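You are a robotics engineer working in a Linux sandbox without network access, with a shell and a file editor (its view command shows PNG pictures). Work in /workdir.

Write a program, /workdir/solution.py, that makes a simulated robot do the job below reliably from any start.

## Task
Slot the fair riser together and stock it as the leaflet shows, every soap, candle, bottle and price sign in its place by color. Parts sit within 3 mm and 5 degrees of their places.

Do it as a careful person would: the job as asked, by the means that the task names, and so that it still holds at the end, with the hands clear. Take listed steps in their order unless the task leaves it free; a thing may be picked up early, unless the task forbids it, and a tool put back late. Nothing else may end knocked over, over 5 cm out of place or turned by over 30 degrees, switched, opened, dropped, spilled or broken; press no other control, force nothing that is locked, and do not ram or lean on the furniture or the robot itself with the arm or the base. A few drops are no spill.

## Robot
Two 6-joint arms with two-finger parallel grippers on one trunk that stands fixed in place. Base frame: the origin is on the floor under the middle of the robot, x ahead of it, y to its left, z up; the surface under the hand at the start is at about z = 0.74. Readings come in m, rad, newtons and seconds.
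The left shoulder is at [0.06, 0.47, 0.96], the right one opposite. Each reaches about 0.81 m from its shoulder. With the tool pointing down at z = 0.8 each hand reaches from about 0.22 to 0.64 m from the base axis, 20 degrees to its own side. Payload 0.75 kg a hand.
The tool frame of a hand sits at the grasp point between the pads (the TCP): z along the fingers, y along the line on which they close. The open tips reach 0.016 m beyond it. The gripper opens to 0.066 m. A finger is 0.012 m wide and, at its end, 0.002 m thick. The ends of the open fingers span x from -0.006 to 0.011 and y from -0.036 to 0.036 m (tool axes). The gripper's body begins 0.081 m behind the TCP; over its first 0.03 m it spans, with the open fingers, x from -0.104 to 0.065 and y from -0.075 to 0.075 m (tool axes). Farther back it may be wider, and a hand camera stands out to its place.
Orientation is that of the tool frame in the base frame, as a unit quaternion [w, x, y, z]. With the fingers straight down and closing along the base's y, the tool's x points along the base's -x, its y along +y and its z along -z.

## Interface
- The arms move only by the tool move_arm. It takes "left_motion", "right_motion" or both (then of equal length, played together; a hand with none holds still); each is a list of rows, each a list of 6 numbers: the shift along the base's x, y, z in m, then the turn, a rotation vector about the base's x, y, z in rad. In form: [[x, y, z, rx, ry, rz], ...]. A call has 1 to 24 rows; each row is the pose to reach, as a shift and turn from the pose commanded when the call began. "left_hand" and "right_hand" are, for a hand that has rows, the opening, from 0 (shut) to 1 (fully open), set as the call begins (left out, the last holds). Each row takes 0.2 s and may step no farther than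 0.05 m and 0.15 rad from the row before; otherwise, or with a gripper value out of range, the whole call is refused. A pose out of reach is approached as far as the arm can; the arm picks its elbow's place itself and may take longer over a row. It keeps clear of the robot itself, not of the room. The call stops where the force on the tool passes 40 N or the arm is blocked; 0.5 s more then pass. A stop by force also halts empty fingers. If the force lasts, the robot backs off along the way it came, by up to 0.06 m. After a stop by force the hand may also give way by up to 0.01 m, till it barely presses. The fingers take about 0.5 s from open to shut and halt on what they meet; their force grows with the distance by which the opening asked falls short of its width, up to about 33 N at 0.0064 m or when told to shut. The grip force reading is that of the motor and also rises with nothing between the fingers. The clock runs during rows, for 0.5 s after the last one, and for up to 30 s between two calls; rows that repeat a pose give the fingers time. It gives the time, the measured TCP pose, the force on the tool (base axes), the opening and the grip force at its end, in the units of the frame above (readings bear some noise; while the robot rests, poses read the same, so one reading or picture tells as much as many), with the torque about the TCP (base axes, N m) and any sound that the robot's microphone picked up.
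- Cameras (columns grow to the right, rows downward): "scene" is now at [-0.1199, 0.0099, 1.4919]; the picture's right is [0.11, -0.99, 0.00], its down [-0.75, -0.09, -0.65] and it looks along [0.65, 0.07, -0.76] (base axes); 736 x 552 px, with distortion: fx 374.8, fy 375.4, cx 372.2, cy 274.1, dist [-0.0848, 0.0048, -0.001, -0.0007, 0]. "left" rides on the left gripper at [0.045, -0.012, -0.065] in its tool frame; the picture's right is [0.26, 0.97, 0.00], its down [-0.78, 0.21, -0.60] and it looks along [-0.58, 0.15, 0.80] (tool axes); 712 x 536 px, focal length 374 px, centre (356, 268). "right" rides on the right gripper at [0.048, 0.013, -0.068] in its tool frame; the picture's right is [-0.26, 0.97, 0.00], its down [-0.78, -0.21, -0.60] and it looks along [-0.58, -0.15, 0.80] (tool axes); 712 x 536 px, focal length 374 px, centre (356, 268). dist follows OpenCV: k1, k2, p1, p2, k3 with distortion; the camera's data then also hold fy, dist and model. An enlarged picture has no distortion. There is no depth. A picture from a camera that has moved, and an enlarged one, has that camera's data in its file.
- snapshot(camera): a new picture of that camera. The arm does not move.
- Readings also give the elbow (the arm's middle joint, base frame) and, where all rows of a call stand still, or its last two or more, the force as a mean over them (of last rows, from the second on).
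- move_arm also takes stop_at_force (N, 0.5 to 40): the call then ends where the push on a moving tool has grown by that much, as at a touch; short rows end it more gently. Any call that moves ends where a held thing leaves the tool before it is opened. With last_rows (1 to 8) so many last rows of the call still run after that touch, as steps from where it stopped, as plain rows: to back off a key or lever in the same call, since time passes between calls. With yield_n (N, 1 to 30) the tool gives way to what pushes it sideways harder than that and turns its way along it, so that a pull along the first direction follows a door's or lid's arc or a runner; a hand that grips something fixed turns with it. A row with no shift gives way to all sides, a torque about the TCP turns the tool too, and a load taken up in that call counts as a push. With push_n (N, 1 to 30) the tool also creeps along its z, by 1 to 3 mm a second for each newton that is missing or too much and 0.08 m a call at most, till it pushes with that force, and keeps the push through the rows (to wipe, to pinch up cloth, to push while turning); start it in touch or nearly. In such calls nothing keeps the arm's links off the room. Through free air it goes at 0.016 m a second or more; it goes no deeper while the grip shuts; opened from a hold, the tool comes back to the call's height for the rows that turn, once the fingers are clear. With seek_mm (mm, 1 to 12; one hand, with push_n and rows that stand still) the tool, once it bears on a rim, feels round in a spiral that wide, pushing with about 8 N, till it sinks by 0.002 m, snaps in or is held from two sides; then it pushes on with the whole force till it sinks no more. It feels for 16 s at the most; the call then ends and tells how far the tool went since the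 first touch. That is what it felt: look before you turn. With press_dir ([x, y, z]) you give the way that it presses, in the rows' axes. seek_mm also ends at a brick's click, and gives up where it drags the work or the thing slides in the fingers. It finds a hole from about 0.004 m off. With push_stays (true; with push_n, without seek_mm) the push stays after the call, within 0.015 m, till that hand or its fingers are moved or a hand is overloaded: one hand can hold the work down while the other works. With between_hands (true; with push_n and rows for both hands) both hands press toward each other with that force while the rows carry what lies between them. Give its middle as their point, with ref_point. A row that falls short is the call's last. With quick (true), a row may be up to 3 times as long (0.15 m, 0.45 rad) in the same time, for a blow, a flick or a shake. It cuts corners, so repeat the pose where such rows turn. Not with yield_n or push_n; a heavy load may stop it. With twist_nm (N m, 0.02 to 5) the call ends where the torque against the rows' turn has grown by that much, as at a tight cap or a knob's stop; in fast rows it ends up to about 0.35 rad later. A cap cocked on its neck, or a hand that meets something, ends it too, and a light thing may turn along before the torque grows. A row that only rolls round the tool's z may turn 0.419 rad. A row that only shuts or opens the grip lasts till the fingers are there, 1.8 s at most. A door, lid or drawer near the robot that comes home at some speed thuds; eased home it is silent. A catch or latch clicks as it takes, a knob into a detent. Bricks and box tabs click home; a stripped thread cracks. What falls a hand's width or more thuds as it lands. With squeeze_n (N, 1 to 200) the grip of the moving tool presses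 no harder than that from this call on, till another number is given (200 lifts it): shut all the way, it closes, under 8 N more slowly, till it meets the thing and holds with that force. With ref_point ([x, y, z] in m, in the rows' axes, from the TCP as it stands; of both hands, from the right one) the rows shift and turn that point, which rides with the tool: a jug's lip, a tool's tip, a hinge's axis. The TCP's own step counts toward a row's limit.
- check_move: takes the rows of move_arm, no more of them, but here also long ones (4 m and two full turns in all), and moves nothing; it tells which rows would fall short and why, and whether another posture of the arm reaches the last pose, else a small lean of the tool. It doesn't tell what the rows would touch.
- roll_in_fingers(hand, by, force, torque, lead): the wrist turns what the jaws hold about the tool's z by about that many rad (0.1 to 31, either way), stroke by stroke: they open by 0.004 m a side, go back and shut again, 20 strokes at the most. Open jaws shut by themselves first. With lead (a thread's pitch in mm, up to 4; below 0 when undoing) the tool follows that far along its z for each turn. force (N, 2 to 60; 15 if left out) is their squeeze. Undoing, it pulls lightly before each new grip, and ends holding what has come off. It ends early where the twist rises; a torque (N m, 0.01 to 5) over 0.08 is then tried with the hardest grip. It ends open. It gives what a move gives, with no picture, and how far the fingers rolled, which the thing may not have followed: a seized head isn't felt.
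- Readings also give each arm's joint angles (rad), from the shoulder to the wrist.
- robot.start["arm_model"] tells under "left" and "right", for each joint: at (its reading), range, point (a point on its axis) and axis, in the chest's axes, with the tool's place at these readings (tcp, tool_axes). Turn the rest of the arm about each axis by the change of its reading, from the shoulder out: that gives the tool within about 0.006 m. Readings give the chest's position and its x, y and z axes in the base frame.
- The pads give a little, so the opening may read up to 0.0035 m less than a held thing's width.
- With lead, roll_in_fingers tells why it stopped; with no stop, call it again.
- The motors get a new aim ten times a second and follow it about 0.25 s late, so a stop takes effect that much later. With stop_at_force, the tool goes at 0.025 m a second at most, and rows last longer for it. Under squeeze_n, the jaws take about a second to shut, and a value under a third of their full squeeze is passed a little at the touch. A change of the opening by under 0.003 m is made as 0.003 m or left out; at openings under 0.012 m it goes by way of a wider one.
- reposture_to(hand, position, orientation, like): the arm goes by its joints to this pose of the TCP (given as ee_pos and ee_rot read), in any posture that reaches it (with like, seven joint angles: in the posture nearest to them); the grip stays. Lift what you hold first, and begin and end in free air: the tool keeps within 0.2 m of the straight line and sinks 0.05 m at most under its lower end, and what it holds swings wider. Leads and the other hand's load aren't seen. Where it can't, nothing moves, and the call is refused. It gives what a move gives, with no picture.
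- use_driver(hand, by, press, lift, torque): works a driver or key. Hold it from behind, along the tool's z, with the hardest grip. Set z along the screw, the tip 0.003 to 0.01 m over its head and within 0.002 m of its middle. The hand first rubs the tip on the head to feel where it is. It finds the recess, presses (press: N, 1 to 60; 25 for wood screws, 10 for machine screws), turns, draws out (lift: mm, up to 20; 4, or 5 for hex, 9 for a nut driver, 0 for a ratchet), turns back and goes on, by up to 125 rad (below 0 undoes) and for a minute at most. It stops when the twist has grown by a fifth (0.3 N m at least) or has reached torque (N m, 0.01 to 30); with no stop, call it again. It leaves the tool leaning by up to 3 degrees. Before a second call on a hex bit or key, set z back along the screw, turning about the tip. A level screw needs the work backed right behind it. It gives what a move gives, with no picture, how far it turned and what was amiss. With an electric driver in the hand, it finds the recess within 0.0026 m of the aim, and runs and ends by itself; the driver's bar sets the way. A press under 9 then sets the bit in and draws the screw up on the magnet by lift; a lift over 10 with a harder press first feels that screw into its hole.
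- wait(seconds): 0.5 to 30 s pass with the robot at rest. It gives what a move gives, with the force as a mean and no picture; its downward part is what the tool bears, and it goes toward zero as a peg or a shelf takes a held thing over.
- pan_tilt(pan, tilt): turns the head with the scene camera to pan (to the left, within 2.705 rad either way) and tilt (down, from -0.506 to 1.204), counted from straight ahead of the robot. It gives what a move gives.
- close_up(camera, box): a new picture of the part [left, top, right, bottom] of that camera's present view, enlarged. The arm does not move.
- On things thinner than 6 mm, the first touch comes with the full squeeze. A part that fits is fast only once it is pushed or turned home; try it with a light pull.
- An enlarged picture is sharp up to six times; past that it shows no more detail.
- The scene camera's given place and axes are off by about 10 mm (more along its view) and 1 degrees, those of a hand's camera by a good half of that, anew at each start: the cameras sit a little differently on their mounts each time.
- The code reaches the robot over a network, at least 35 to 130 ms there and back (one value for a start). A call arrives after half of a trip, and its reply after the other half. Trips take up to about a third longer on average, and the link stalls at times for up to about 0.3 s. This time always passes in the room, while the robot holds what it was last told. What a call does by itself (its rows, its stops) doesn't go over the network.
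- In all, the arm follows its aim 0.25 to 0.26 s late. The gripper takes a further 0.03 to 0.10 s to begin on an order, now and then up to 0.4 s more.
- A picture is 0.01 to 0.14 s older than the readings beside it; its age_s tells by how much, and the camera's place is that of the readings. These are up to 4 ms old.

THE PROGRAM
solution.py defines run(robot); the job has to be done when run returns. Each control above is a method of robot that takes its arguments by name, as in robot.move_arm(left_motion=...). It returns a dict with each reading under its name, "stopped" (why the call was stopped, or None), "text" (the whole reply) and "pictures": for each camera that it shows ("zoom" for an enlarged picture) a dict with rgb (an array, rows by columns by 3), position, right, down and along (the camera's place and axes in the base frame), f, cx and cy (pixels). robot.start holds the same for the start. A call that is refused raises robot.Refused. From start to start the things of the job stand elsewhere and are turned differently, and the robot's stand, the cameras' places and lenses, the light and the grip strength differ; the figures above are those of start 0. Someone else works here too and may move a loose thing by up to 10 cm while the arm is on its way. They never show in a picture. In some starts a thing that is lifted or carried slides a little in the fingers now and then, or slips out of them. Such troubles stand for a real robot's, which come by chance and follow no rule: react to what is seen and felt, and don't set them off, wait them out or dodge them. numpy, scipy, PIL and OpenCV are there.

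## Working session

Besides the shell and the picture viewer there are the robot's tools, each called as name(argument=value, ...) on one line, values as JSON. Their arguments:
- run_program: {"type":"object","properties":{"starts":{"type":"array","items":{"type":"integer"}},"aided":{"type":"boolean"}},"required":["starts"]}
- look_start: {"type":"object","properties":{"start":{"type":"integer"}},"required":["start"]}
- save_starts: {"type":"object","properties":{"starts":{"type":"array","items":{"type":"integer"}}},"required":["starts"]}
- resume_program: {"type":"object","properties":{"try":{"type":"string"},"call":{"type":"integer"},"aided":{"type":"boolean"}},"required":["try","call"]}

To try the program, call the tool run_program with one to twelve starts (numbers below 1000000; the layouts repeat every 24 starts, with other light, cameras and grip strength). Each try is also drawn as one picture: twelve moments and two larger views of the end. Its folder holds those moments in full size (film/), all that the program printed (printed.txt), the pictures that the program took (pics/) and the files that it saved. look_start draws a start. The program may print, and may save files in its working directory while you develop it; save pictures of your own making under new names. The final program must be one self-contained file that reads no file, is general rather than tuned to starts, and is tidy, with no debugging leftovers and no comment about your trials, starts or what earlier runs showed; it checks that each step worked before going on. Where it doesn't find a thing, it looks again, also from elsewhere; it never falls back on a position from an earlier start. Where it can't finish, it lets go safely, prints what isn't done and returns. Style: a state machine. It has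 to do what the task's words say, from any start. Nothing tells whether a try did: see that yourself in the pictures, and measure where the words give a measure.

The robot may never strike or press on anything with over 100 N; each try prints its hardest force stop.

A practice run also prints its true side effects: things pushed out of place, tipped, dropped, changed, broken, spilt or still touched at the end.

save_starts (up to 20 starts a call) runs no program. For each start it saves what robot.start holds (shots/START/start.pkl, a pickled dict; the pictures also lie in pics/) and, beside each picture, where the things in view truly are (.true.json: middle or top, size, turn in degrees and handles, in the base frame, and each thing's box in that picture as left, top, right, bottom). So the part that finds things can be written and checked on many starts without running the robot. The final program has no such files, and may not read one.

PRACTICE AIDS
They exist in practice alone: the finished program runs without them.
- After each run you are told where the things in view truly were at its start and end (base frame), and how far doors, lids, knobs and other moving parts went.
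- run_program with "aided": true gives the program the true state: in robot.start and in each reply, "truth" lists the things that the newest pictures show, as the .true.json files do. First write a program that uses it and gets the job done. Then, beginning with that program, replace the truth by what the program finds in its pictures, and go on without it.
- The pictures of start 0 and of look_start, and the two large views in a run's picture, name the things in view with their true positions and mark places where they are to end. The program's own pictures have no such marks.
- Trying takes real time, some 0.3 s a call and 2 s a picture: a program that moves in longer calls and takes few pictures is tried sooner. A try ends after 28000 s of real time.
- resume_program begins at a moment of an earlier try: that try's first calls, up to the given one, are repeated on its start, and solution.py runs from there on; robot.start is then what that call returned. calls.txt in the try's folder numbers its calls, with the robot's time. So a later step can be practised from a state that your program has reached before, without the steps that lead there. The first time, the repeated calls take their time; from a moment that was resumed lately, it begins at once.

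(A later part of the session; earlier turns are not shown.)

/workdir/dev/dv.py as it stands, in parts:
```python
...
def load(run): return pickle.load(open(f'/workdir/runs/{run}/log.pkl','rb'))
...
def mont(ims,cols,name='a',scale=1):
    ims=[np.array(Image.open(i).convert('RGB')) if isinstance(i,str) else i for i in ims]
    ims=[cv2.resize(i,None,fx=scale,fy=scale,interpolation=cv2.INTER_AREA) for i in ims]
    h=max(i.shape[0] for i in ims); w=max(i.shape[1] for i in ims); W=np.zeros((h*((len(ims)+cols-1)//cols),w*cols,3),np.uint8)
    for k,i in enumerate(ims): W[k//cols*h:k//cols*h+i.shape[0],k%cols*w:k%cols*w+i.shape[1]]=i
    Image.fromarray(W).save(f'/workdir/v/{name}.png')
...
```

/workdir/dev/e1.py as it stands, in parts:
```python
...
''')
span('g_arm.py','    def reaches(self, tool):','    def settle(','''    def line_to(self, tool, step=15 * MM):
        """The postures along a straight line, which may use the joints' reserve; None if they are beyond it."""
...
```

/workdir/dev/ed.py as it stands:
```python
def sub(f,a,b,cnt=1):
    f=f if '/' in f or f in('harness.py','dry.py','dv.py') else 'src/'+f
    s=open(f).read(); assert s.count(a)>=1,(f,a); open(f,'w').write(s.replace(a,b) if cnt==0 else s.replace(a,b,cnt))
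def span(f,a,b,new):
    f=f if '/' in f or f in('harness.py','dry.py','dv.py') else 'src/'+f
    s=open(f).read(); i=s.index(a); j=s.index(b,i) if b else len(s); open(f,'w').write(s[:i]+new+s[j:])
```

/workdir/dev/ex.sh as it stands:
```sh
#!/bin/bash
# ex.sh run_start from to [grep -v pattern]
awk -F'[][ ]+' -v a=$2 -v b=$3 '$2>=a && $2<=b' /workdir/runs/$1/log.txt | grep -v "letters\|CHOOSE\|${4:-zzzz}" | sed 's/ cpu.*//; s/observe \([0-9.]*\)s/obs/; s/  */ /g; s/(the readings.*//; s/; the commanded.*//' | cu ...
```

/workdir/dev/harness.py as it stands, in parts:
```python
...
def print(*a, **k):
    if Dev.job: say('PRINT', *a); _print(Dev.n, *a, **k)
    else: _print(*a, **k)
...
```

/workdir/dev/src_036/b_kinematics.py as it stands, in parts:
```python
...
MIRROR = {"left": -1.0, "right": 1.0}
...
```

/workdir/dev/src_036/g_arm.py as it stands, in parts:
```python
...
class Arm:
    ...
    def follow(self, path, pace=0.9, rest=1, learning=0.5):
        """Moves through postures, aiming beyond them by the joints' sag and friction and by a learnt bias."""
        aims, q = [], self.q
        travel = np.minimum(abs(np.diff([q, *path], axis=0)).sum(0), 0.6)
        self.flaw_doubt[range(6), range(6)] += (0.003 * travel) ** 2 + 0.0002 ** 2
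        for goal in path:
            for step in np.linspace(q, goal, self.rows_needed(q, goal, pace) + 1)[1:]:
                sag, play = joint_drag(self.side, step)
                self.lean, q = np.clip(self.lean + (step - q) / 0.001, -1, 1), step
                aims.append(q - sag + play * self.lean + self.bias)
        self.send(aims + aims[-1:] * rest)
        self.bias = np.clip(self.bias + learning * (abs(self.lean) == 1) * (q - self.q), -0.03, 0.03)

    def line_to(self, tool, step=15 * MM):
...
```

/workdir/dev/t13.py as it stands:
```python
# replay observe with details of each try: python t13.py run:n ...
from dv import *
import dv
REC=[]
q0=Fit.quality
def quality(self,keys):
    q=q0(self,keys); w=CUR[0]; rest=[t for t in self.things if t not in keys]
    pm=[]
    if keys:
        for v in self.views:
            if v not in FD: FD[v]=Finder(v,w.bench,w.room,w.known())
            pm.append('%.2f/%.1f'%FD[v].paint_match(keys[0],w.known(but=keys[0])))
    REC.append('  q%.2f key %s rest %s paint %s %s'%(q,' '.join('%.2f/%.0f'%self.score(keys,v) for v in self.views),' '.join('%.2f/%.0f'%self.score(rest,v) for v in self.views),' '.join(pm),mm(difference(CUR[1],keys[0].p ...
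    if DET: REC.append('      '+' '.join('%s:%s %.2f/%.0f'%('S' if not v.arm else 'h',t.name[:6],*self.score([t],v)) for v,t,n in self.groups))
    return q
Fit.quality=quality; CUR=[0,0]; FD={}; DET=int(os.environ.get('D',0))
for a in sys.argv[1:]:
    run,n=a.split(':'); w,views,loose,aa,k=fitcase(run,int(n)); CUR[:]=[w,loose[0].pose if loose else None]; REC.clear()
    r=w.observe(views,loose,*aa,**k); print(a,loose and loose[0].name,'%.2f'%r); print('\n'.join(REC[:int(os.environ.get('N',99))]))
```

```bash
cd /workdir/dev; python - <<'E'
from dv import *
M=[m for m in pickle.load(open('/workdir/runs/036_start55/moves.pkl','rb')) if m[9]=='yellow sign']
for i,m in enumerate(M):
    if i<22 or i%12==0: print(i,m[7],'q',m[2][1:3],'err',((m[4]-m[2])*1e3).round(),'bias',(m[6]*1e3).round(),'lean',m[5].round(1))
E
W=130 bash ex.sh 036_start55 960 1104 "move\|settle\|obs\|ALIGN"| cut -c1-120 | head -40
```

```text
0 0 q [0.3  2.32] err [  1.   5.   5.  12.   7. -13.] bias [  6. -12.  19.  20.  -3. -17.] lean [ 1.  -1.   0.5 -1.   0.6  1. ]
1 0.5 q [1.01 0.65] err [  3.  25. -45.  18.  29.  -3.] bias [  6. -12.  19.  20.  -3. -17.] lean [ 1.  1. -1. -1.  1.  1.]
2 0.8 q [1.09 0.56] err [ -1.  11. -27.  10.  10.   0.] bias [  5. -25.  30.  11. -17. -15.] lean [ 1.  1.  1.  1. -1. -1.]
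3 0.35 q [1.09 0.57] err [ -1.  13. -37.   4.   7.  -1.] bias [  5. -30.  30.   3. -25. -16.] lean [ 1.  1.  1.  1. -1. -1.]
4 0.35 q [1.09 0.58] err [  0.   8. -28.   2.  -2.  -3.] bias [  6. -30.  30.   2. -28. -15.] lean [ 1.  1.  1.  1. -1. -1.]
5 0.35 q [1.09 0.58] err [  3.   6. -24.  -6.  -5.   7.] bias [  6. -30.  30.   1. -27. -14.] lean [ 1.  1.  1.  1. -1. -1.]
6 0.35 q [1.09 0.58] err [ -1.  12. -29.   1.   3.  -3.] bias [  4. -30.  30.   3. -25. -17.] lean [ 1.  1.  1.  1. -1. -1.]
7 0.35 q [1.09 0.58] err [  1.  16. -50.  -5.  11.  10.] bias [  5. -30.  30.   3. -26. -16.] lean [ 1.  1.  1.  1. -1. -1.]
8 0.35 q [1.09 0.58] err [ -1.  11. -25.   2.  -3.  -3.] bias [  4. -30.  30.   4. -30. -19.] lean [ 1.  1.  1.  1. -1. -1.]
9 0.35 q [1.09 0.58] err [ -2.  14. -37.   3.   4.  -1.] bias [  5. -30.  30.   4. -29. -18.] lean [ 1.  1.  1.  1. -1. -1.]
10 0.35 q [1.09 0.58] err [ -0.   8. -26.  -1.  -5.  -6.] bias [  5. -30.  30.   2. -30. -18.] lean [ 1.  1.  1.  1. -1. -1.]
11 0.35 q [1.08 0.59] err [  0.   8. -26.   1.  -0.   4.] bias [  6. -30.  30.   3. -28. -16.] lean [ 1.  1.  1.  1. -1. -1.]
12 0.35 q [1.08 0.59] err [  0.   4. -33.  -3.   3.   2.] bias [  5. -30.  30.   2. -28. -17.] lean [ 1.  1.  1.  1. -1. -1.]
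13 0.35 q [1.08 0.59] err [  1.   2. -14.   2.  -9.  -9.] bias [  5. -30.  30.   3. -29. -18.] lean [ 1.  1.  1.  1. -1. -1.]
14 0.35 q [1.08 0.59] err [  0.   9. -38.  -0.   6.   5.] bias [  5. -30.  30.   3. -26. -15.] lean [ 1.  1.  1.  1. -1. -1.]
15 0.35 q [1.08 0.59] err [ -1.  18. -50.  -5.  11.   9.] bias [  5. -30.  30.   3. -29. -16.] lean [ 1.  1.  1.  1. -1. -1.]
16 0.35 q [1.08 0.59] err [  1.  12. -31.  -2.  -1.  -0.] bias [  5. -30.  30.   4. -30. -20.] lean [ 1.  1.  1.  1. -1. -1.]
17 0.35 q [1.08 0.59] err [  1.   7. -25.  -1.  -6.   1.] bias [  5. -30.  30.   5. -30. -19.] lean [ 1.  1.  1.  1. -1. -1.]
18 0 q [1.09 0.56] err [  1.  18. -82. -10.  22.  13.] bias [  4. -30.  30.   6. -28. -20.] lean [ 1. -1. -1. -1.  1.  1.]
19 0.8 q [1.07 0.6 ] err [ -1.  11. -40.   2.   4.  -2.] bias [  4. -30.  30.   6. -28. -20.] lean [ 1.  1.  1.  1. -1. -1.]
20 0.35 q [1.07 0.61] err [  1.  22. -52. -10.   7.  10.] bias [  6. -30.  30.   4. -30. -18.] lean [ 1.  1.  1.  1. -1. -1.]
21 0.35 q [1.07 0.61] err [  0.  11. -35.   4.  -1.  -6.] bias [  5. -30.  30.   8. -30. -22.] lean [ 1.  1.  1.  1. -1. -1.]
24 0.35 q [1.07 0.61] err [ -2.  10. -27.   9.  -1. -11.] bias [  4. -30.  30.   5. -27. -19.] lean [ 1.  1.  1.  1. -1. -1.]
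36 0.8 q [1.07 0.6 ] err [ -2.  11. -39.  -1.  12.   5.] bias [  4. -30.  30.   7. -24. -18.] lean [ 1.  1.  1.  1. -1. -1.]
48 0.35 q [1.07 0.61] err [ -1.  11. -38.  -3.   5.   3.] bias [  5. -30.  30.   6. -30. -20.] lean [ 1.  1.  1.  1. -1. -1.]
60 0.35 q [1.08 0.6 ] err [ -0.  10. -28.   2.  -4.  -8.] bias [  5. -30.  30.   5. -27. -20.] lean [ 1.  1.  1.  1. -1. -1.]
72 0.35 q [1.06 0.66] err [ -2.   7. -16.   3.  -3. -10.] bias [  5. -30.  30.   5. -22. -17.] lean [ 1.  1.  1.  1. -1. -1.]
84 0.35 q [1.06 0.65] err [ -2.   1. -10.   9.  -7. -11.] bias [  4. -30.  30.   7. -23. -19.] lean [ 1.  1.  1.  1. -1. -1.]
96 0.35 q [1.06 0.65] err [ -1.  10. -29.  -3.  12.   6.] bias [  5. -29.  30.   0. -17. -11.] lean [ 1.  1.  1.  1. -1. -1.]
108 0.35 q [1.03 0.72] err [ -1.  -0. -12.  -0.  -3.  -4.] bias [  4. -30.  30.   5. -20. -16.] lean [ 1.  1.  1.  1. -1. -1.]
120 0 q [1.04 0.69] err [  2.   3. -17.   7.   5.  -9.] bias [  5. -30.  30.   4. -18. -14.] lean [ 1. -1. -1. -1.  1.  1.]
132 0.35 q [1.02 0.76] err [-2.  3. -8.  1.  3. -5.] bias [  4. -26.  30.   3. -12. -14.] lean [ 1.  1.  1.  1. -1. -1.]
[ 963 1684] GRASP yellow sign right 
[ 966 1690] ROUTE yellow sign right 
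[ 966 1690] BRING yellow sign right 
[ 969 1694] to seat (-13.6 4.4 36.6 |1.3 1.4 0.8) misfit 13.88
[ 973 1701] to seat (3.0 3.4 17.7 |0.9 -0.4 0.2) misfit 3.42
[ 982 1725] to seat (4.3 3.8 17.5 |0.8 -1.1 0.2) misfit 4.37
[ 989 1749] INSERT yellow sign right 
[ 990 1752] nudge -9.9 (-0.1 -0.3 -9.1 |-0.1 0.0 0.0) F [-15.2, -14.8, 3.4]
[ 991 1754] nudge -9.9 (1.9 2.8 0.1 |1.1 -0.2 -0.3) F [3.2, 1.6, 7.3]
[ 993 1754] to seat (5.3 5.2 9.0 |1.8 -1.0 -0.5) misfit 5.43
[ 993 1754] WITHDRAW yellow sign right 
[ 996 1756] to seat (11.1 12.2 39.6 |2.7 -2.8 -0.1) misfit 12.22
[1000 1764] to seat (4.4 4.2 16.2 |0.6 -1.0 -0.0) misfit 4.45
[1009 1788] to seat (3.9 4.3 19.0 |0.9 -1.0 0.0) misfit 4.26
[1016 1812] INSERT yellow sign right 
[1017 1814] nudge -10.5 (-1.3 0.8 -9.3 |0.1 0.2 0.4) F [3.4, 3.3, 2.6]
[1018 1817] nudge -10.5 (1.5 2.7 -0.7 |1.0 -0.1 -0.3) F [1.7, -0.4, 7.6]
[1020 1817] to seat (4.4 5.5 9.3 |2.4 -0.6 -0.3) misfit 5.53
[1020 1817] WITHDRAW yellow sign right 
[1023 1819] to seat (9.7 13.4 39.1 |3.4 -2.2 0.3) misfit 13.45
[1027 1826] to seat (3.6 5.3 18.8 |1.3 -1.0 0.1) misfit 5.32
[1036 1850] to seat (4.5 4.0 18.5 |1.2 -0.9 -0.1) misfit 4.56
[1043 1874] INSERT yellow sign right 
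[1044 1877] nudge -10.0 (-0.6 -0.1 -8.7 |0.2 -0.0 0.1) F [5.7, 5.1, 3.2]
[1045 1879] nudge -10.0 (1.3 2.4 0.1 |0.8 -0.2 -0.2) F [4.0, 3.2, 7.7]
[1047 1879] to seat (5.3 5.7 9.4 |2.3 -1.1 -0.1) misfit 5.75
[1047 1879] WITHDRAW yellow sign right 
[1050 1881] to seat (10.7 11.6 30.8 |3.2 -2.8 0.0) misfit 11.65
[1054 1888] to seat (3.6 3.9 18.0 |0.8 -0.8 0.3) misfit 3.92
[1063 1913] to seat (4.8 3.7 19.6 |0.9 -1.1 0.1) misfit 4.80
[1070 1936] INSERT yellow sign right 
[1071 1939] nudge -11.5 (-0.7 1.8 -9.4 |0.2 0.0 0.0) F [-7.2, -8.5, 4.2]
[1072 1942] nudge -11.5 (1.3 3.3 -0.5 |1.3 -0.4 -0.2) F [3.7, 2.8, 10.4]
[1074 1942] to seat (3.9 5.8 8.9 |0.9 -1.2 0.0) misfit 5.77
[1074 1942] WITHDRAW yellow sign right 
[1077 1944] to seat (8.3 12.3 31.4 |1.3 -2.5 -0.1) misfit 12.26
[1081 1952] to seat (3.1 4.3 18.2 |1.0 -0.8 -0.0) misfit 4.31
[1090 1976] to seat (4.3 3.4 18.4 |1.1 -0.9 -0.1) misfit 4.36
[1097 2000] INSERT yellow sign right 
[1098 2002] nudge -10.1 (-0.2 0.8 -9.1 |0.3 0.1 -0.2) F [8.6, 7.2, 4.1]
```

```bash
cd /workdir/dev; python - <<'E'
from dv import *
for f in sorted(glob.glob('/workdir/runs/036_start*/moves.pkl')):
    M=pickle.load(open(f,'rb'))
    print(f.split('/')[3],' '.join('%s %s'%(s[0],np.percentile([abs(m[6]).max()*1e3 for m in M if m[0]==s],(50,90,100)).round()) for s in MIRROR))
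M=[m for m in pickle.load(open('/workdir/runs/036_start55/moves.pkl','rb')) if m[0]=='right']
k=[i for i,m in enumerate(M) if m[9]=='yellow sign'][0]
for i,m in enumerate(M[k-22:k]): print(i,m[7],m[9],'q',m[2],'err',((m[4]-m[2])*1e3).round(),'bias',(m[6]*1e3).round())
E
```

```text
036_start48 l [ 7. 10. 13.] r [ 4.  7. 13.]
036_start49 l [ 4. 10. 14.] r [ 5.  9. 12.]
036_start52 l [3. 4. 6.] r [ 5.  8. 12.]
036_start54 l [ 4.  8. 30.] r [ 4. 10. 17.]
036_start55 l [ 4.  8. 14.] r [30. 30. 30.]
036_start56 l [ 4.  6. 10.] r [ 4.  9. 14.]
036_start57 l [ 4.  7. 13.] r [4. 7. 8.]
036_start58 l [ 5. 10. 21.] r [ 5.  8. 18.]
036_start60 l [ 3.  5. 10.] r [ 4. 11. 22.]
036_start64 l [ 4.  6. 17.] r [ 5. 14. 19.]
036_start66 l [ 4.  8. 14.] r [ 4.  8. 11.]
036_start70 l [ 4.  6. 12.] r [ 5.  8. 14.]
0 0.5 None q [ 0.67 -0.24  1.4  -0.06  1.6   0.63] err [-1.  2.  4.  0. -5.  7.] bias [  1. -10.  17.   2.  -9.   3.]
1 0.5 None q [ 0.45  0.37  1.88 -0.05  0.9   0.43] err [ 5. -4.  1. -2.  1. 10.] bias [  2. -11.  15.   1.  -6.  -1.]
2 0.5 None q [ 0.45  0.38  1.88 -0.04  0.89  0.42] err [ 4.  6. -9. -8. 11. 10.] bias [-1. -8. 14.  3. -7. -6.]
3 0.5 None q [ 0.45  0.45  1.9  -0.04  0.81  0.42] err [ 0. -0.  3. -2. -3.  4.] bias [ -3. -11.  19.   7. -12. -11.]
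4 0.5 None q [ 0.45  0.5   1.9  -0.04  0.75  0.42] err [-1. -2.  3.  1. -3. -7.] bias [ -3. -11.  18.   8. -11. -13.]
5 0 teal candle q [ 0.45  0.43  1.89 -0.04  0.82  0.42] err [-2.  4. -0.  1. -2. -2.] bias [ -3. -10.  18.   7.  -9. -10.]
6 0.5 teal candle q [ 1.05  0.74  1.28 -0.05  1.13 -1.04] err [-1. -1. -2.  4.  2. -6.] bias [ -3. -10.  18.   7.  -9. -10.]
7 0.5 teal candle q [ 1.05  0.77  1.29 -0.05  1.08 -1.04] err [ -1.  -3.  11.   0. -13.  -5.] bias [ -2. -10.  19.   6. -10.  -6.]
8 0 None q [ 1.05  0.7   1.27 -0.05  1.19 -1.05] err [ 1.  1.  3. -3. -8.  3.] bias [-1. -8. 13.  5. -4. -4.]
9 0.5 None q [ 0.67 -0.24  1.4  -0.06  1.6   0.63] err [-14.  -3.  11.   3.  -5. -10.] bias [-1. -8. 13.  5. -4. -4.]
10 0.5 None q [ 0.76  0.46  1.64 -0.05  1.05 -0.81] err [ 5.  3. -6. -5. -1.  7.] bias [ 6. -7.  8.  4. -1.  1.]
11 0.5 None q [ 0.76  0.48  1.65 -0.05  1.03 -0.82] err [ 3. -2.  1. -4. -2.  2.] bias [ 3. -8. 11.  7. -0. -2.]
12 0.5 None q [ 0.76  0.53  1.67 -0.05  0.96 -0.82] err [ 0.  2. -0.  1. -1. -3.] bias [ 2. -7. 10.  9.  1. -4.]
13 0.5 None q [ 0.76  0.57  1.69 -0.04  0.89 -0.82] err [ 0. -0.  1.  0. -5.  6.] bias [ 2. -8. 10.  8.  1. -2.]
14 0 blue sign q [ 0.76  0.49  1.67 -0.04  1.   -0.82] err [-1.  5. -6.  6.  6. -3.] bias [ 1. -8. 10.  8.  4. -5.]
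15 0.5 blue sign q [ 0.67  0.66  1.53  1.02  1.06 -0.48] err [  1.   6. -10.  -5.  11.   9.] bias [ 1. -8. 10.  8.  4. -5.]
16 0 None q [ 0.57  0.58  1.54  0.96  1.18 -0.45] err [-3. -2.  4.  5.  3.  1.] bias [  1. -11.  15.  11.  -2.  -5.]
17 0.5 None q [ 0.67 -0.24  1.4  -0.06  1.6   0.63] err [-3.  2.  2. 10.  6. -4.] bias [  1. -11.  15.  11.  -2.  -5.]
18 0.5 None q [0.41 0.27 2.4  1.39 0.72 0.72] err [ -2.  -2.  -7. -21.   2.  20.] bias [  2. -12.  14.   6.  -5.  -3.]
19 0.5 None q [0.43 0.29 2.39 1.43 0.71 0.69] err [-1. -0. -1. -1. -1.  6.] bias [  3. -11.  17.  16.  -6. -14.]
20 0.5 None q [0.49 0.37 2.35 1.55 0.68 0.61] err [-2.  0. -1.  4. -4. -4.] bias [  4. -11.  18.  17.  -6. -17.]
21 0.5 None q [0.55 0.45 2.32 1.66 0.66 0.54] err [-2.  2. -1. -9. -1.  4.] bias [  5. -11.  18.  15.  -3. -15.]
```

```bash
cd /workdir/dev; python - <<'E'
from ed import *
sub('g_arm.py','''(q - self.q), -0.03, 0.03)
''','''(q - self.q), -0.06, 0.06)
        self.adrift |= abs(self.bias).max() > 0.015
''')
E
W=170 bash ex.sh 036_start48 580 600 "move\|settle"| head -16; echo; W=170 bash ex.sh 036_start60 268 356 "move\|settle\|RECOVER\|REVIEW"| head -70
```

```text
[ 581 1018] obs q0.73 n5 l:0.74/278 key 0.76/69 pink soap(3.8 -0.2 -1.6 |0.5 2.2 0.0)
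[ 581 1018] GRASP pink soap left 
[ 584 1024] ROUTE pink soap left 
[ 584 1024] BRING pink soap left 
[ 587 1029] obs q0.67 n3 S:0.81/489 key 0.64/44 l:0.79/570 key 0.71/161 pink soap(1.4 0.3 15.0 |0.4 8.3 -0.4) soap shelf(0.1 -0.4 0.1 |0.1 0.0 0.1) left(-0.1 0.6 -1.2 |0.
[ 587 1029] to seat (-11.1 1.7 43.0 |0.1 8.0 -0.5) misfit 11.30
[ 587 1029] ALIGN pink soap left 
[ 591 1037] observe FAILED [0.48 0.48 0.49 0.48 0.41 0.33 0.48 0.48 0.48 0.48 0.48 0.48]
[ 591 1037] observe FAILED [0.18 0.18]
[ 591 1037] PRINT align: the pink soap is not seen in the hand
[ 591 1037] RECOVER pink soap left 
[ 592 1043] INSPECT pink soap left 
[ 594 1043] obs q0.70 n1 S:0.84/404 key 0.77/13 l:0.80/427 key 0.69/86 pink soap(0.5 -0.7 2.4 |0.0 -0.2 0.2) left(-0.1 -0.4 0.7 |-0.2 -0.1 0.0)
[ 594 1043] to seat (-0.1 -1.1 29.8 |0.3 0.1 0.2) misfit 1.10
[ 594 1043] ROUTE pink soap left 
[ 594 1043] SET_DOWN pink soap left 

[ 268 478] obs q0.78 n1 S:0.81/563 key 0.91/105 l:0.88/357 key 0.92/94 header(0.6 0.2 -0.1 |-0.1 -0.4 -0.2)
[ 268 478] to seat (0.6 0.5 -0.1 |-0.1 -0.4 -0.2) misfit 1.14
[ 272 483] obs q0.75 n1 S:0.77/1011 
[ 272 483] PLAN rail left 
[ 272 483] pick ('left', 'cost 4.1', 'at [20. -0. 27.] z [-0.26 0. -0.97] y [-0. -1. 0.]') 0.1s
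[ 272 483] APPROACH rail left at [20. -0. 27.] z [-0.26 0. -0.97] y [-0. -1. 0.]
[ 275 490] obs q0.58 n12 l:0.59/475 key 0.74/51 rail(-0.0 0.3 0.0 |0.0 0.0 -0.2) left(2.0 0.4 3.1 |0.3 -0.2 0.1)
[ 278 496] observe FAILED [0.45 0.45 0.45 0.45 0.45 0.45 0.49 0.49 0.49 0.49 0.49 0.48]
[ 278 496] seek ra 0.44
[ 278 496] observe FAILED [0.45 0.45]
[ 279 500] PRINT approach: the rail is not where it was
[ 283 504] obs q0.75 n1 S:0.77/972 
[ 283 504] seek ra 0.59
[ 283 504] LOCATE rail left 
[ 286 510] obs q0.71 n1 l:0.71/554 left(1.0 -0.2 0.1 |-0.0 -0.1 0.1)
[ 286 510] seek ra 0.40
[ 286 510] obs q0.72 n1 l:0.73/586 key 0.88/33 rail(0.0 0.1 0.0 |0.1 -0.0 0.0)
[ 286 510] PLAN rail left 
[ 286 510] pick ('left', 'cost 4.5', 'at [-20. 0. 27.] z [ 0.26 0. -0.97] y [0. 1. 0.]') 0.0s
[ 286 510] APPROACH rail left at [-20. 0. 27.] z [ 0.26 0. -0.97] y [0. 1. 0.]
[ 289 515] obs q0.57 n12 l:0.58/509 key 0.74/54 rail(0.7 0.8 -0.1 |2.6 0.2 -0.6)
[ 292 520] observe FAILED [0.47 0.48 0.48 0.48 0.48 0.48 0.49 0.49 0.49 0.48 0.49 0.48]
[ 292 520] seek ra 0.43
[ 292 520] observe FAILED [0.48 0.48]
[ 293 526] PRINT approach: the rail is not where it was
[ 297 530] obs q0.75 n1 S:0.77/972 
[ 297 530] seek ra 0.58
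[ 297 530] LOCATE rail left 
[ 300 537] obs q0.75 n1 l:0.75/609 
[ 300 537] seek ra 0.37
[ 300 537] obs q0.75 n1 l:0.76/643 key 0.88/34 rail(0.7 -0.1 0.1 |-0.2 -0.2 0.1)
[ 300 537] PLAN rail left 
[ 300 537] pick ('left', 'cost 4.7', 'at [ 0. 0. 27.] z [ 0.26 0. -0.97] y [0. 1. 0.]') 0.0s
[ 300 537] APPROACH rail left at [ 0. 0. 27.] z [ 0.26 0. -0.97] y [0. 1. 0.]
[ 303 543] obs q0.61 n12 l:0.63/474 key 0.80/48 rail(0.6 2.5 -1.0 |5.6 -0.2 -0.7)
[ 306 548] obs q0.53 n12 l:0.56/351 key 0.74/52 rail(5.8 4.2 -2.1 |8.0 1.1 0.3)
[ 306 548] GRASP rail left 
[ 306 548] PRINT grasp: the left arm can't reach
[ 310 555] obs q0.75 n1 S:0.76/1015 
[ 310 555] LOCATE rail left 
[ 313 561] obs q0.74 n1 l:0.74/593 
[ 313 561] seek ra 0.38
[ 313 561] obs q0.74 n1 l:0.74/629 key 0.84/34 rail(0.8 -0.1 0.2 |-0.2 -0.3 0.1)
[ 313 561] PLAN rail left 
[ 313 561] pick ('left', 'cost 4.6', 'at [ 0. 0. 27.] z [ 0.26 0. -0.97] y [0. 1. 0.]') 0.0s
[ 313 561] APPROACH rail left at [ 0. 0. 27.] z [ 0.26 0. -0.97] y [0. 1. 0.]
[ 316 568] obs q0.62 n12 l:0.63/485 key 0.76/52 rail(0.8 0.0 0.2 |0.4 0.2 -0.9)
[ 319 572] obs q0.51 n12 l:0.54/368 key 0.77/55 rail(0.0 0.3 0.1 |0.1 0.3 -0.1)
[ 319 572] GRASP rail left 
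[ 322 579] ROUTE rail left 
[ 322 579] BRING rail left 
[ 323 581] TEXT ['stopped in row 4 (left hand): the held thing left the tool
[ 323 581] PRINT bring: the left arm stopped: stopped in row 4 (left hand): the held thing left the tool
[ 330 590] obs q0.75 n1 S:0.77/972 
[ 330 590] seek ra 0.56 LY
[ 330 590] LOCATE rail left 
[ 333 596] obs q0.59 n12 r:0.59/733 right(5.3 0.5 1.5 |0.1 -0.4 -0.1)
[ 333 596] seek ra 0.40 LY MOVED 26
[ 333 596] obs q0.62 n8 r:0.64/808 key 0.82/82 rail(0.2 0.5 -0.2 |0.0 -0.1 -0.0)
[ 333 596] PLAN rail left 
[ 333 596] pick ('right', 'cost 8.4', 'at [-0. -7. 13.] z [-0.5 0.87 0. ] y [ 0. 0. -1.]') 0.1s
[ 333 596] APPROACH rail right at [-0. -7. 13.] z [-0.5 0.87 0. ] y [ 0. 0. -1.]
[ 336 608] obs q0.59 n12 r:0.59/335 key 0.70/48 rail(-0.6 2.5 -0.9 |0.2 -0.7 -1.2) right(1.6 2.7 0.3 |0.3 -0.2 0.4)
[ 339 612] obs q0.56 n12 r:0.61/258 key 0.81/60 rail(-0.5 -0.2 -0.7 |-0.1 -0.3 0.1)
[ 339 612] GRASP rail right 
[ 342 619] ROUTE rail right 
[ 342 619] HAND_OVER rail right 
[ 344 626] APPROACH rail left at [-40. 0. 27.] z [ 0.26 0. -0.97] y [0. 1. 0.]
[ 347 632] obs q0.59 n12 l:0.60/280 key 0.69/59 rail(1.6 0.5 -2.3 |4.3 -2.2 1.1) left(-0.9 0.4 0.1 |0.0 0.3 0.0)
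[ 350 636] observe FAILED [0.43 0.43 0.43 0.43 0.43 0.43 0.48 0.48 0.5 0.5 0.49 0.51]
```

```bash
cd /workdir/dev; D=1 N=2 python t13.py 036_start60:278 036_start60:350 036_start48:591; for x in 60:403 60:468 60:533 60:654 49:461 49:477 49:624 58:653 58:666; do r=${x%:*}; n=${x#*:}; W=150 bash ex.sh 036_start$r $((n-5)) $n "move\|settle\|RECOVER\|REVIEW\|PRINT\|PLAN\|pick\|APPR"; echo; done | cut -c1-140; python - <<'E'
from dv import *
mont(['/workdir/runs/036_start60/o0278_obs.jpg','/workdir/runs/036_start60/o0350_obs.jpg'],2)
E
```

```text
036_start60:278 rail 0.00
  q0.45 key 0.74/56 rest 0.44/351 paint 0.65/0.8 (0.1 -0.2 0.1 |0.1 0.0 0.1)
      h:base 0.44/32 h:right  0.43/109 h:soap s 0.85/79 h:candle 0.61/19 h:rail 0.74/56 h:bench 0.14/112
036_start60:350 rail 0.00
  q0.43 key 0.61/65 rest 0.40/155 paint 0.38/0.8 (2.5 -2.2 2.2 |-1.7 1.7 -0.9)
      h:base 0.20/2 h:right  0.61/13 h:soap s 0.72/33 h:rail 0.61/65 h:bench 0.27/107
036_start48:591 pink soap 0.00
  q0.19 key 0.19/14 rest 0.83/360 paint 0.05/0.1 (0.2 -0.0 0.1 |-0.0 0.0 0.0)
      S:base 0.90/31 S:soap s 0.82/219 S:candle 0.77/47 S:bottle 0.85/34 S:rail 0.95/29 S:pink s 0.19/14
[ 399 728] obs q0.64 n1 r:0.68/136 key 0.64/105 blue bottle(1.6 -1.5 0.0 |-0.2 -0.3 -2.6) right(0.0 -0.2 0.2 |0.0 0.0 -0.1)
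[ 402 732] obs q0.62 n12 r:0.63/154 key 0.62/126 blue bottle(0.4 -0.9 0.7 |-0.3 -0.2 0.6)
[ 402 732] seek blbo 0.20 LY MOVED 45
[ 402 732] observe FAILED [0.3 0.3]

[ 465 850] obs q0.53 n12 r:0.60/378 key 0.75/135 white bottle(-8.5 -0.4 0.8 |-0.2 -0.0 -0.0) right(-0.4 -1.2 -1.1 |-0.0 -0.2 0.2)
[ 468 855] observe FAILED [0.48 0.48 0.48 0.48 0.48 0.48 0.5 0.5 0.49 0.49 0.49 0.49]
[ 468 855] seek whbo 0.57
[ 468 855] observe FAILED [0.48 0.48]

[ 529 967] obs q0.50 n12 r:0.52/526 key 0.59/131 orange bottle(-0.0 -1.1 -0.3 |-0.2 0.1 -0.1)
[ 529 967] seek orbo 0.18
[ 529 967] obs q0.51 n2 r:0.53/522 key 0.64/130 orange bottle(-0.2 -0.9 0.0 |-0.1 0.3 0.9) right(-0.0 -1.0 0.1 |-0.0 0.2 -0.4)
[ 532 972] observe FAILED [0.48 0.48 0.48 0.48 0.48 0.48 0.48 0.48 0.5 0.5 0.47 0.51]
[ 532 972] seek orbo 0.23
[ 532 972] observe FAILED [0.48 0.48]

[ 654 1196] observe FAILED [0.47 0.47 0.48 0.48 0.49 0.49 0.5 0.51 0.5 0.46 0.5 0.44]
[ 654 1196] seek reca 0.51 MOVED 4
[ 654 1196] observe FAILED [0.41 0.41]

[ 457 836] obs q0.75 n1 S:0.84/934 
[ 461 846] obs q0.58 n12 r:0.58/173 key 0.58/147 blue bottle(-27.4 8.9 19.9 |-13.4 9.7 -2.1)
[ 461 846] seek blbo 0.18 MOVED 5
[ 461 846] observe FAILED [0.45 0.44]

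[ 473 875] obs q0.61 n12 r:0.61/184 key 0.61/139 blue bottle(-6.1 0.6 1.9 |0.9 1.9 -3.8)
[ 473 875] obs q0.61 n2 r:0.62/180 key 0.61/135 blue bottle(0.0 0.1 0.0 |0.1 -0.0 1.2)
[ 476 881] obs q0.62 n12 r:0.61/205 key 0.62/171 blue bottle(-0.6 0.2 0.1 |0.3 0.2 -1.0)
[ 476 881] seek blbo 0.00 GONE

[ 621 1134] obs q0.75 n1 S:0.84/882 
[ 624 1140] obs q0.61 n12 r:0.62/184 key 0.61/177 red candle(0.7 -0.1 -0.1 |0.7 0.9 0.4)
[ 624 1140] seek reca 0.00 GONE

[ 649 1194] obs q0.75 n1 S:0.84/833 
[ 653 1205] observe FAILED [0.48 0.48 0.48 0.48 0.48 0.48 0.52 0.52 0.5 0.54 0.5 0.52]
[ 653 1205] seek blsi 0.14
[ 653 1205] observe FAILED [0.48 0.49]

[ 662 1220] obs q0.69 n1 r:0.69/141 right(-1.7 0.9 -0.1 |0.0 0.2 0.2)
[ 662 1220] seek blsi 0.48
[ 662 1220] obs q0.70 n1 r:0.73/164 key 0.90/26 blue sign(-0.1 0.0 0.1 |-0.0 0.0 0.0)
[ 666 1231] observe FAILED [0.45 0.45 0.47 0.48 0.47 0.48 0.49 0.49 0.5 0.5 0.51 0.53]
[ 666 1231] seek blsi 0.13
[ 666 1231] observe FAILED [0.35 0.36]
```

View /workdir/v/a.png

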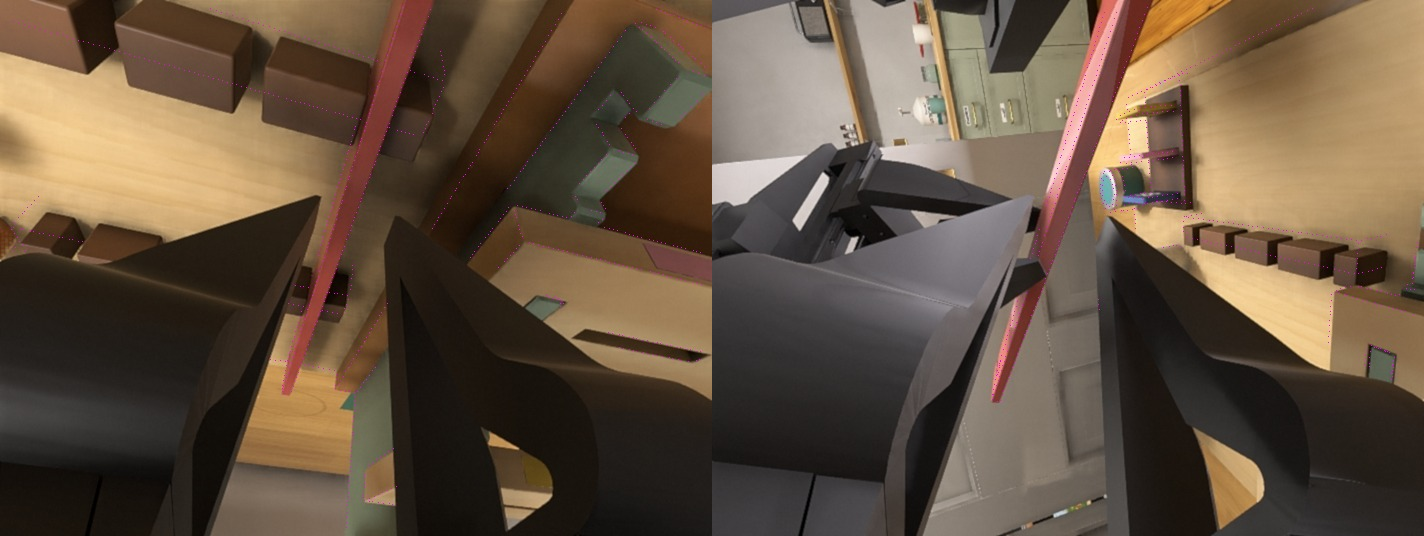

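```bash
cd /workdir/dev; wc -l src/*.py; diff -r src src_036 | head -200
```

```text
    96 src/a_geometry.py
    79 src/b_kinematics.py
   278 src/c_shapes.py
   226 src/d_parts.py
   225 src/e_vision.py
   257 src/f_finder.py
   272 src/g_arm.py
   255 src/h_workplace.py
   418 src/i_planning.py
   451 src/j_job.py
  2557 total
diff -r src/a_geometry.py src_036/a_geometry.py
18d17
< RANDOM = np.random.default_rng(0)
diff -r src/f_finder.py src_036/f_finder.py
52d51
<         self.table = min(top[:, 2].max() for top in tops)
65,68d63
<     def depth_of(self, thing):
<         """How deep the thing would be sunk in the lowest ground under it."""
<         return self.height(thing.box).clip(self.table).min() - apply(thing.pose, thing.shape.probes)[:, 2].min()
< 
228,230d222
<                 if share < 1:
<                     ray = self.view.eye - trial.centre
<                     trial.pose = shifted(trial.pose, ray / max(ray[2], 0.05) * max(ground.depth_of(trial), 0))
234c226
<             sunk = max(ground.depth_of(trial), -clearance(apply(trial.pose, trial.shape.probes)[None], 0, solids)[0]) > 3.5 * MM
---
>             sunk = clearance(apply(trial.pose, trial.shape.probes)[None], 0, solids)[0] < -3.5 * MM
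diff -r src/g_arm.py src_036/g_arm.py
167,168c167
<         self.bias = np.clip(self.bias + learning * (abs(self.lean) == 1) * (q - self.q), -0.06, 0.06)
<         self.adrift |= abs(self.bias).max() > 0.015
---
>         self.bias = np.clip(self.bias + learning * (abs(self.lean) == 1) * (q - self.q), -0.03, 0.03)
diff -r src/h_workplace.py src_036/h_workplace.py
12,14c12
< # With the whole of that doubt, a try begins at a random pose of the arm.
< NEAR_TRIES = ((1, 0), (1, 0), (1, 0.01), (1, 0.01), (1, 0.1), (1, 0.1), (1, 0.5), (1, 1))
< FIRST_TRIES = ((1, 0.01),) + ((1, 1),) * 23
---
> NEAR_TRIES = ((1, 0), (1, 0), (1, 0.01), (1, 0.01), (1, 0.1), (1, 0.1), (1, 0.5), (1, 0.5))
227,228d224
<             for unknown in of_arms * (mistrust == 1):
<                 unknown.move(RANDOM.normal(0, 0.7, 6))
diff -r src/i_planning.py src_036/i_planning.py
8a9
> RANDOM = np.random.default_rng(0)
diff -r src/j_job.py src_036/j_job.py
118d117
<             tries = FIRST_TRIES
124,125c123
<                 if view and workplace.observe([view], tries=tries):
<                     tries = NEAR_TRIES
---
>                 if view and workplace.observe([view]):
129,130d126
<             if tries is FIRST_TRIES:
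<                 raise Setback(f"the {arm.side} hand's camera does not make out the table")
```

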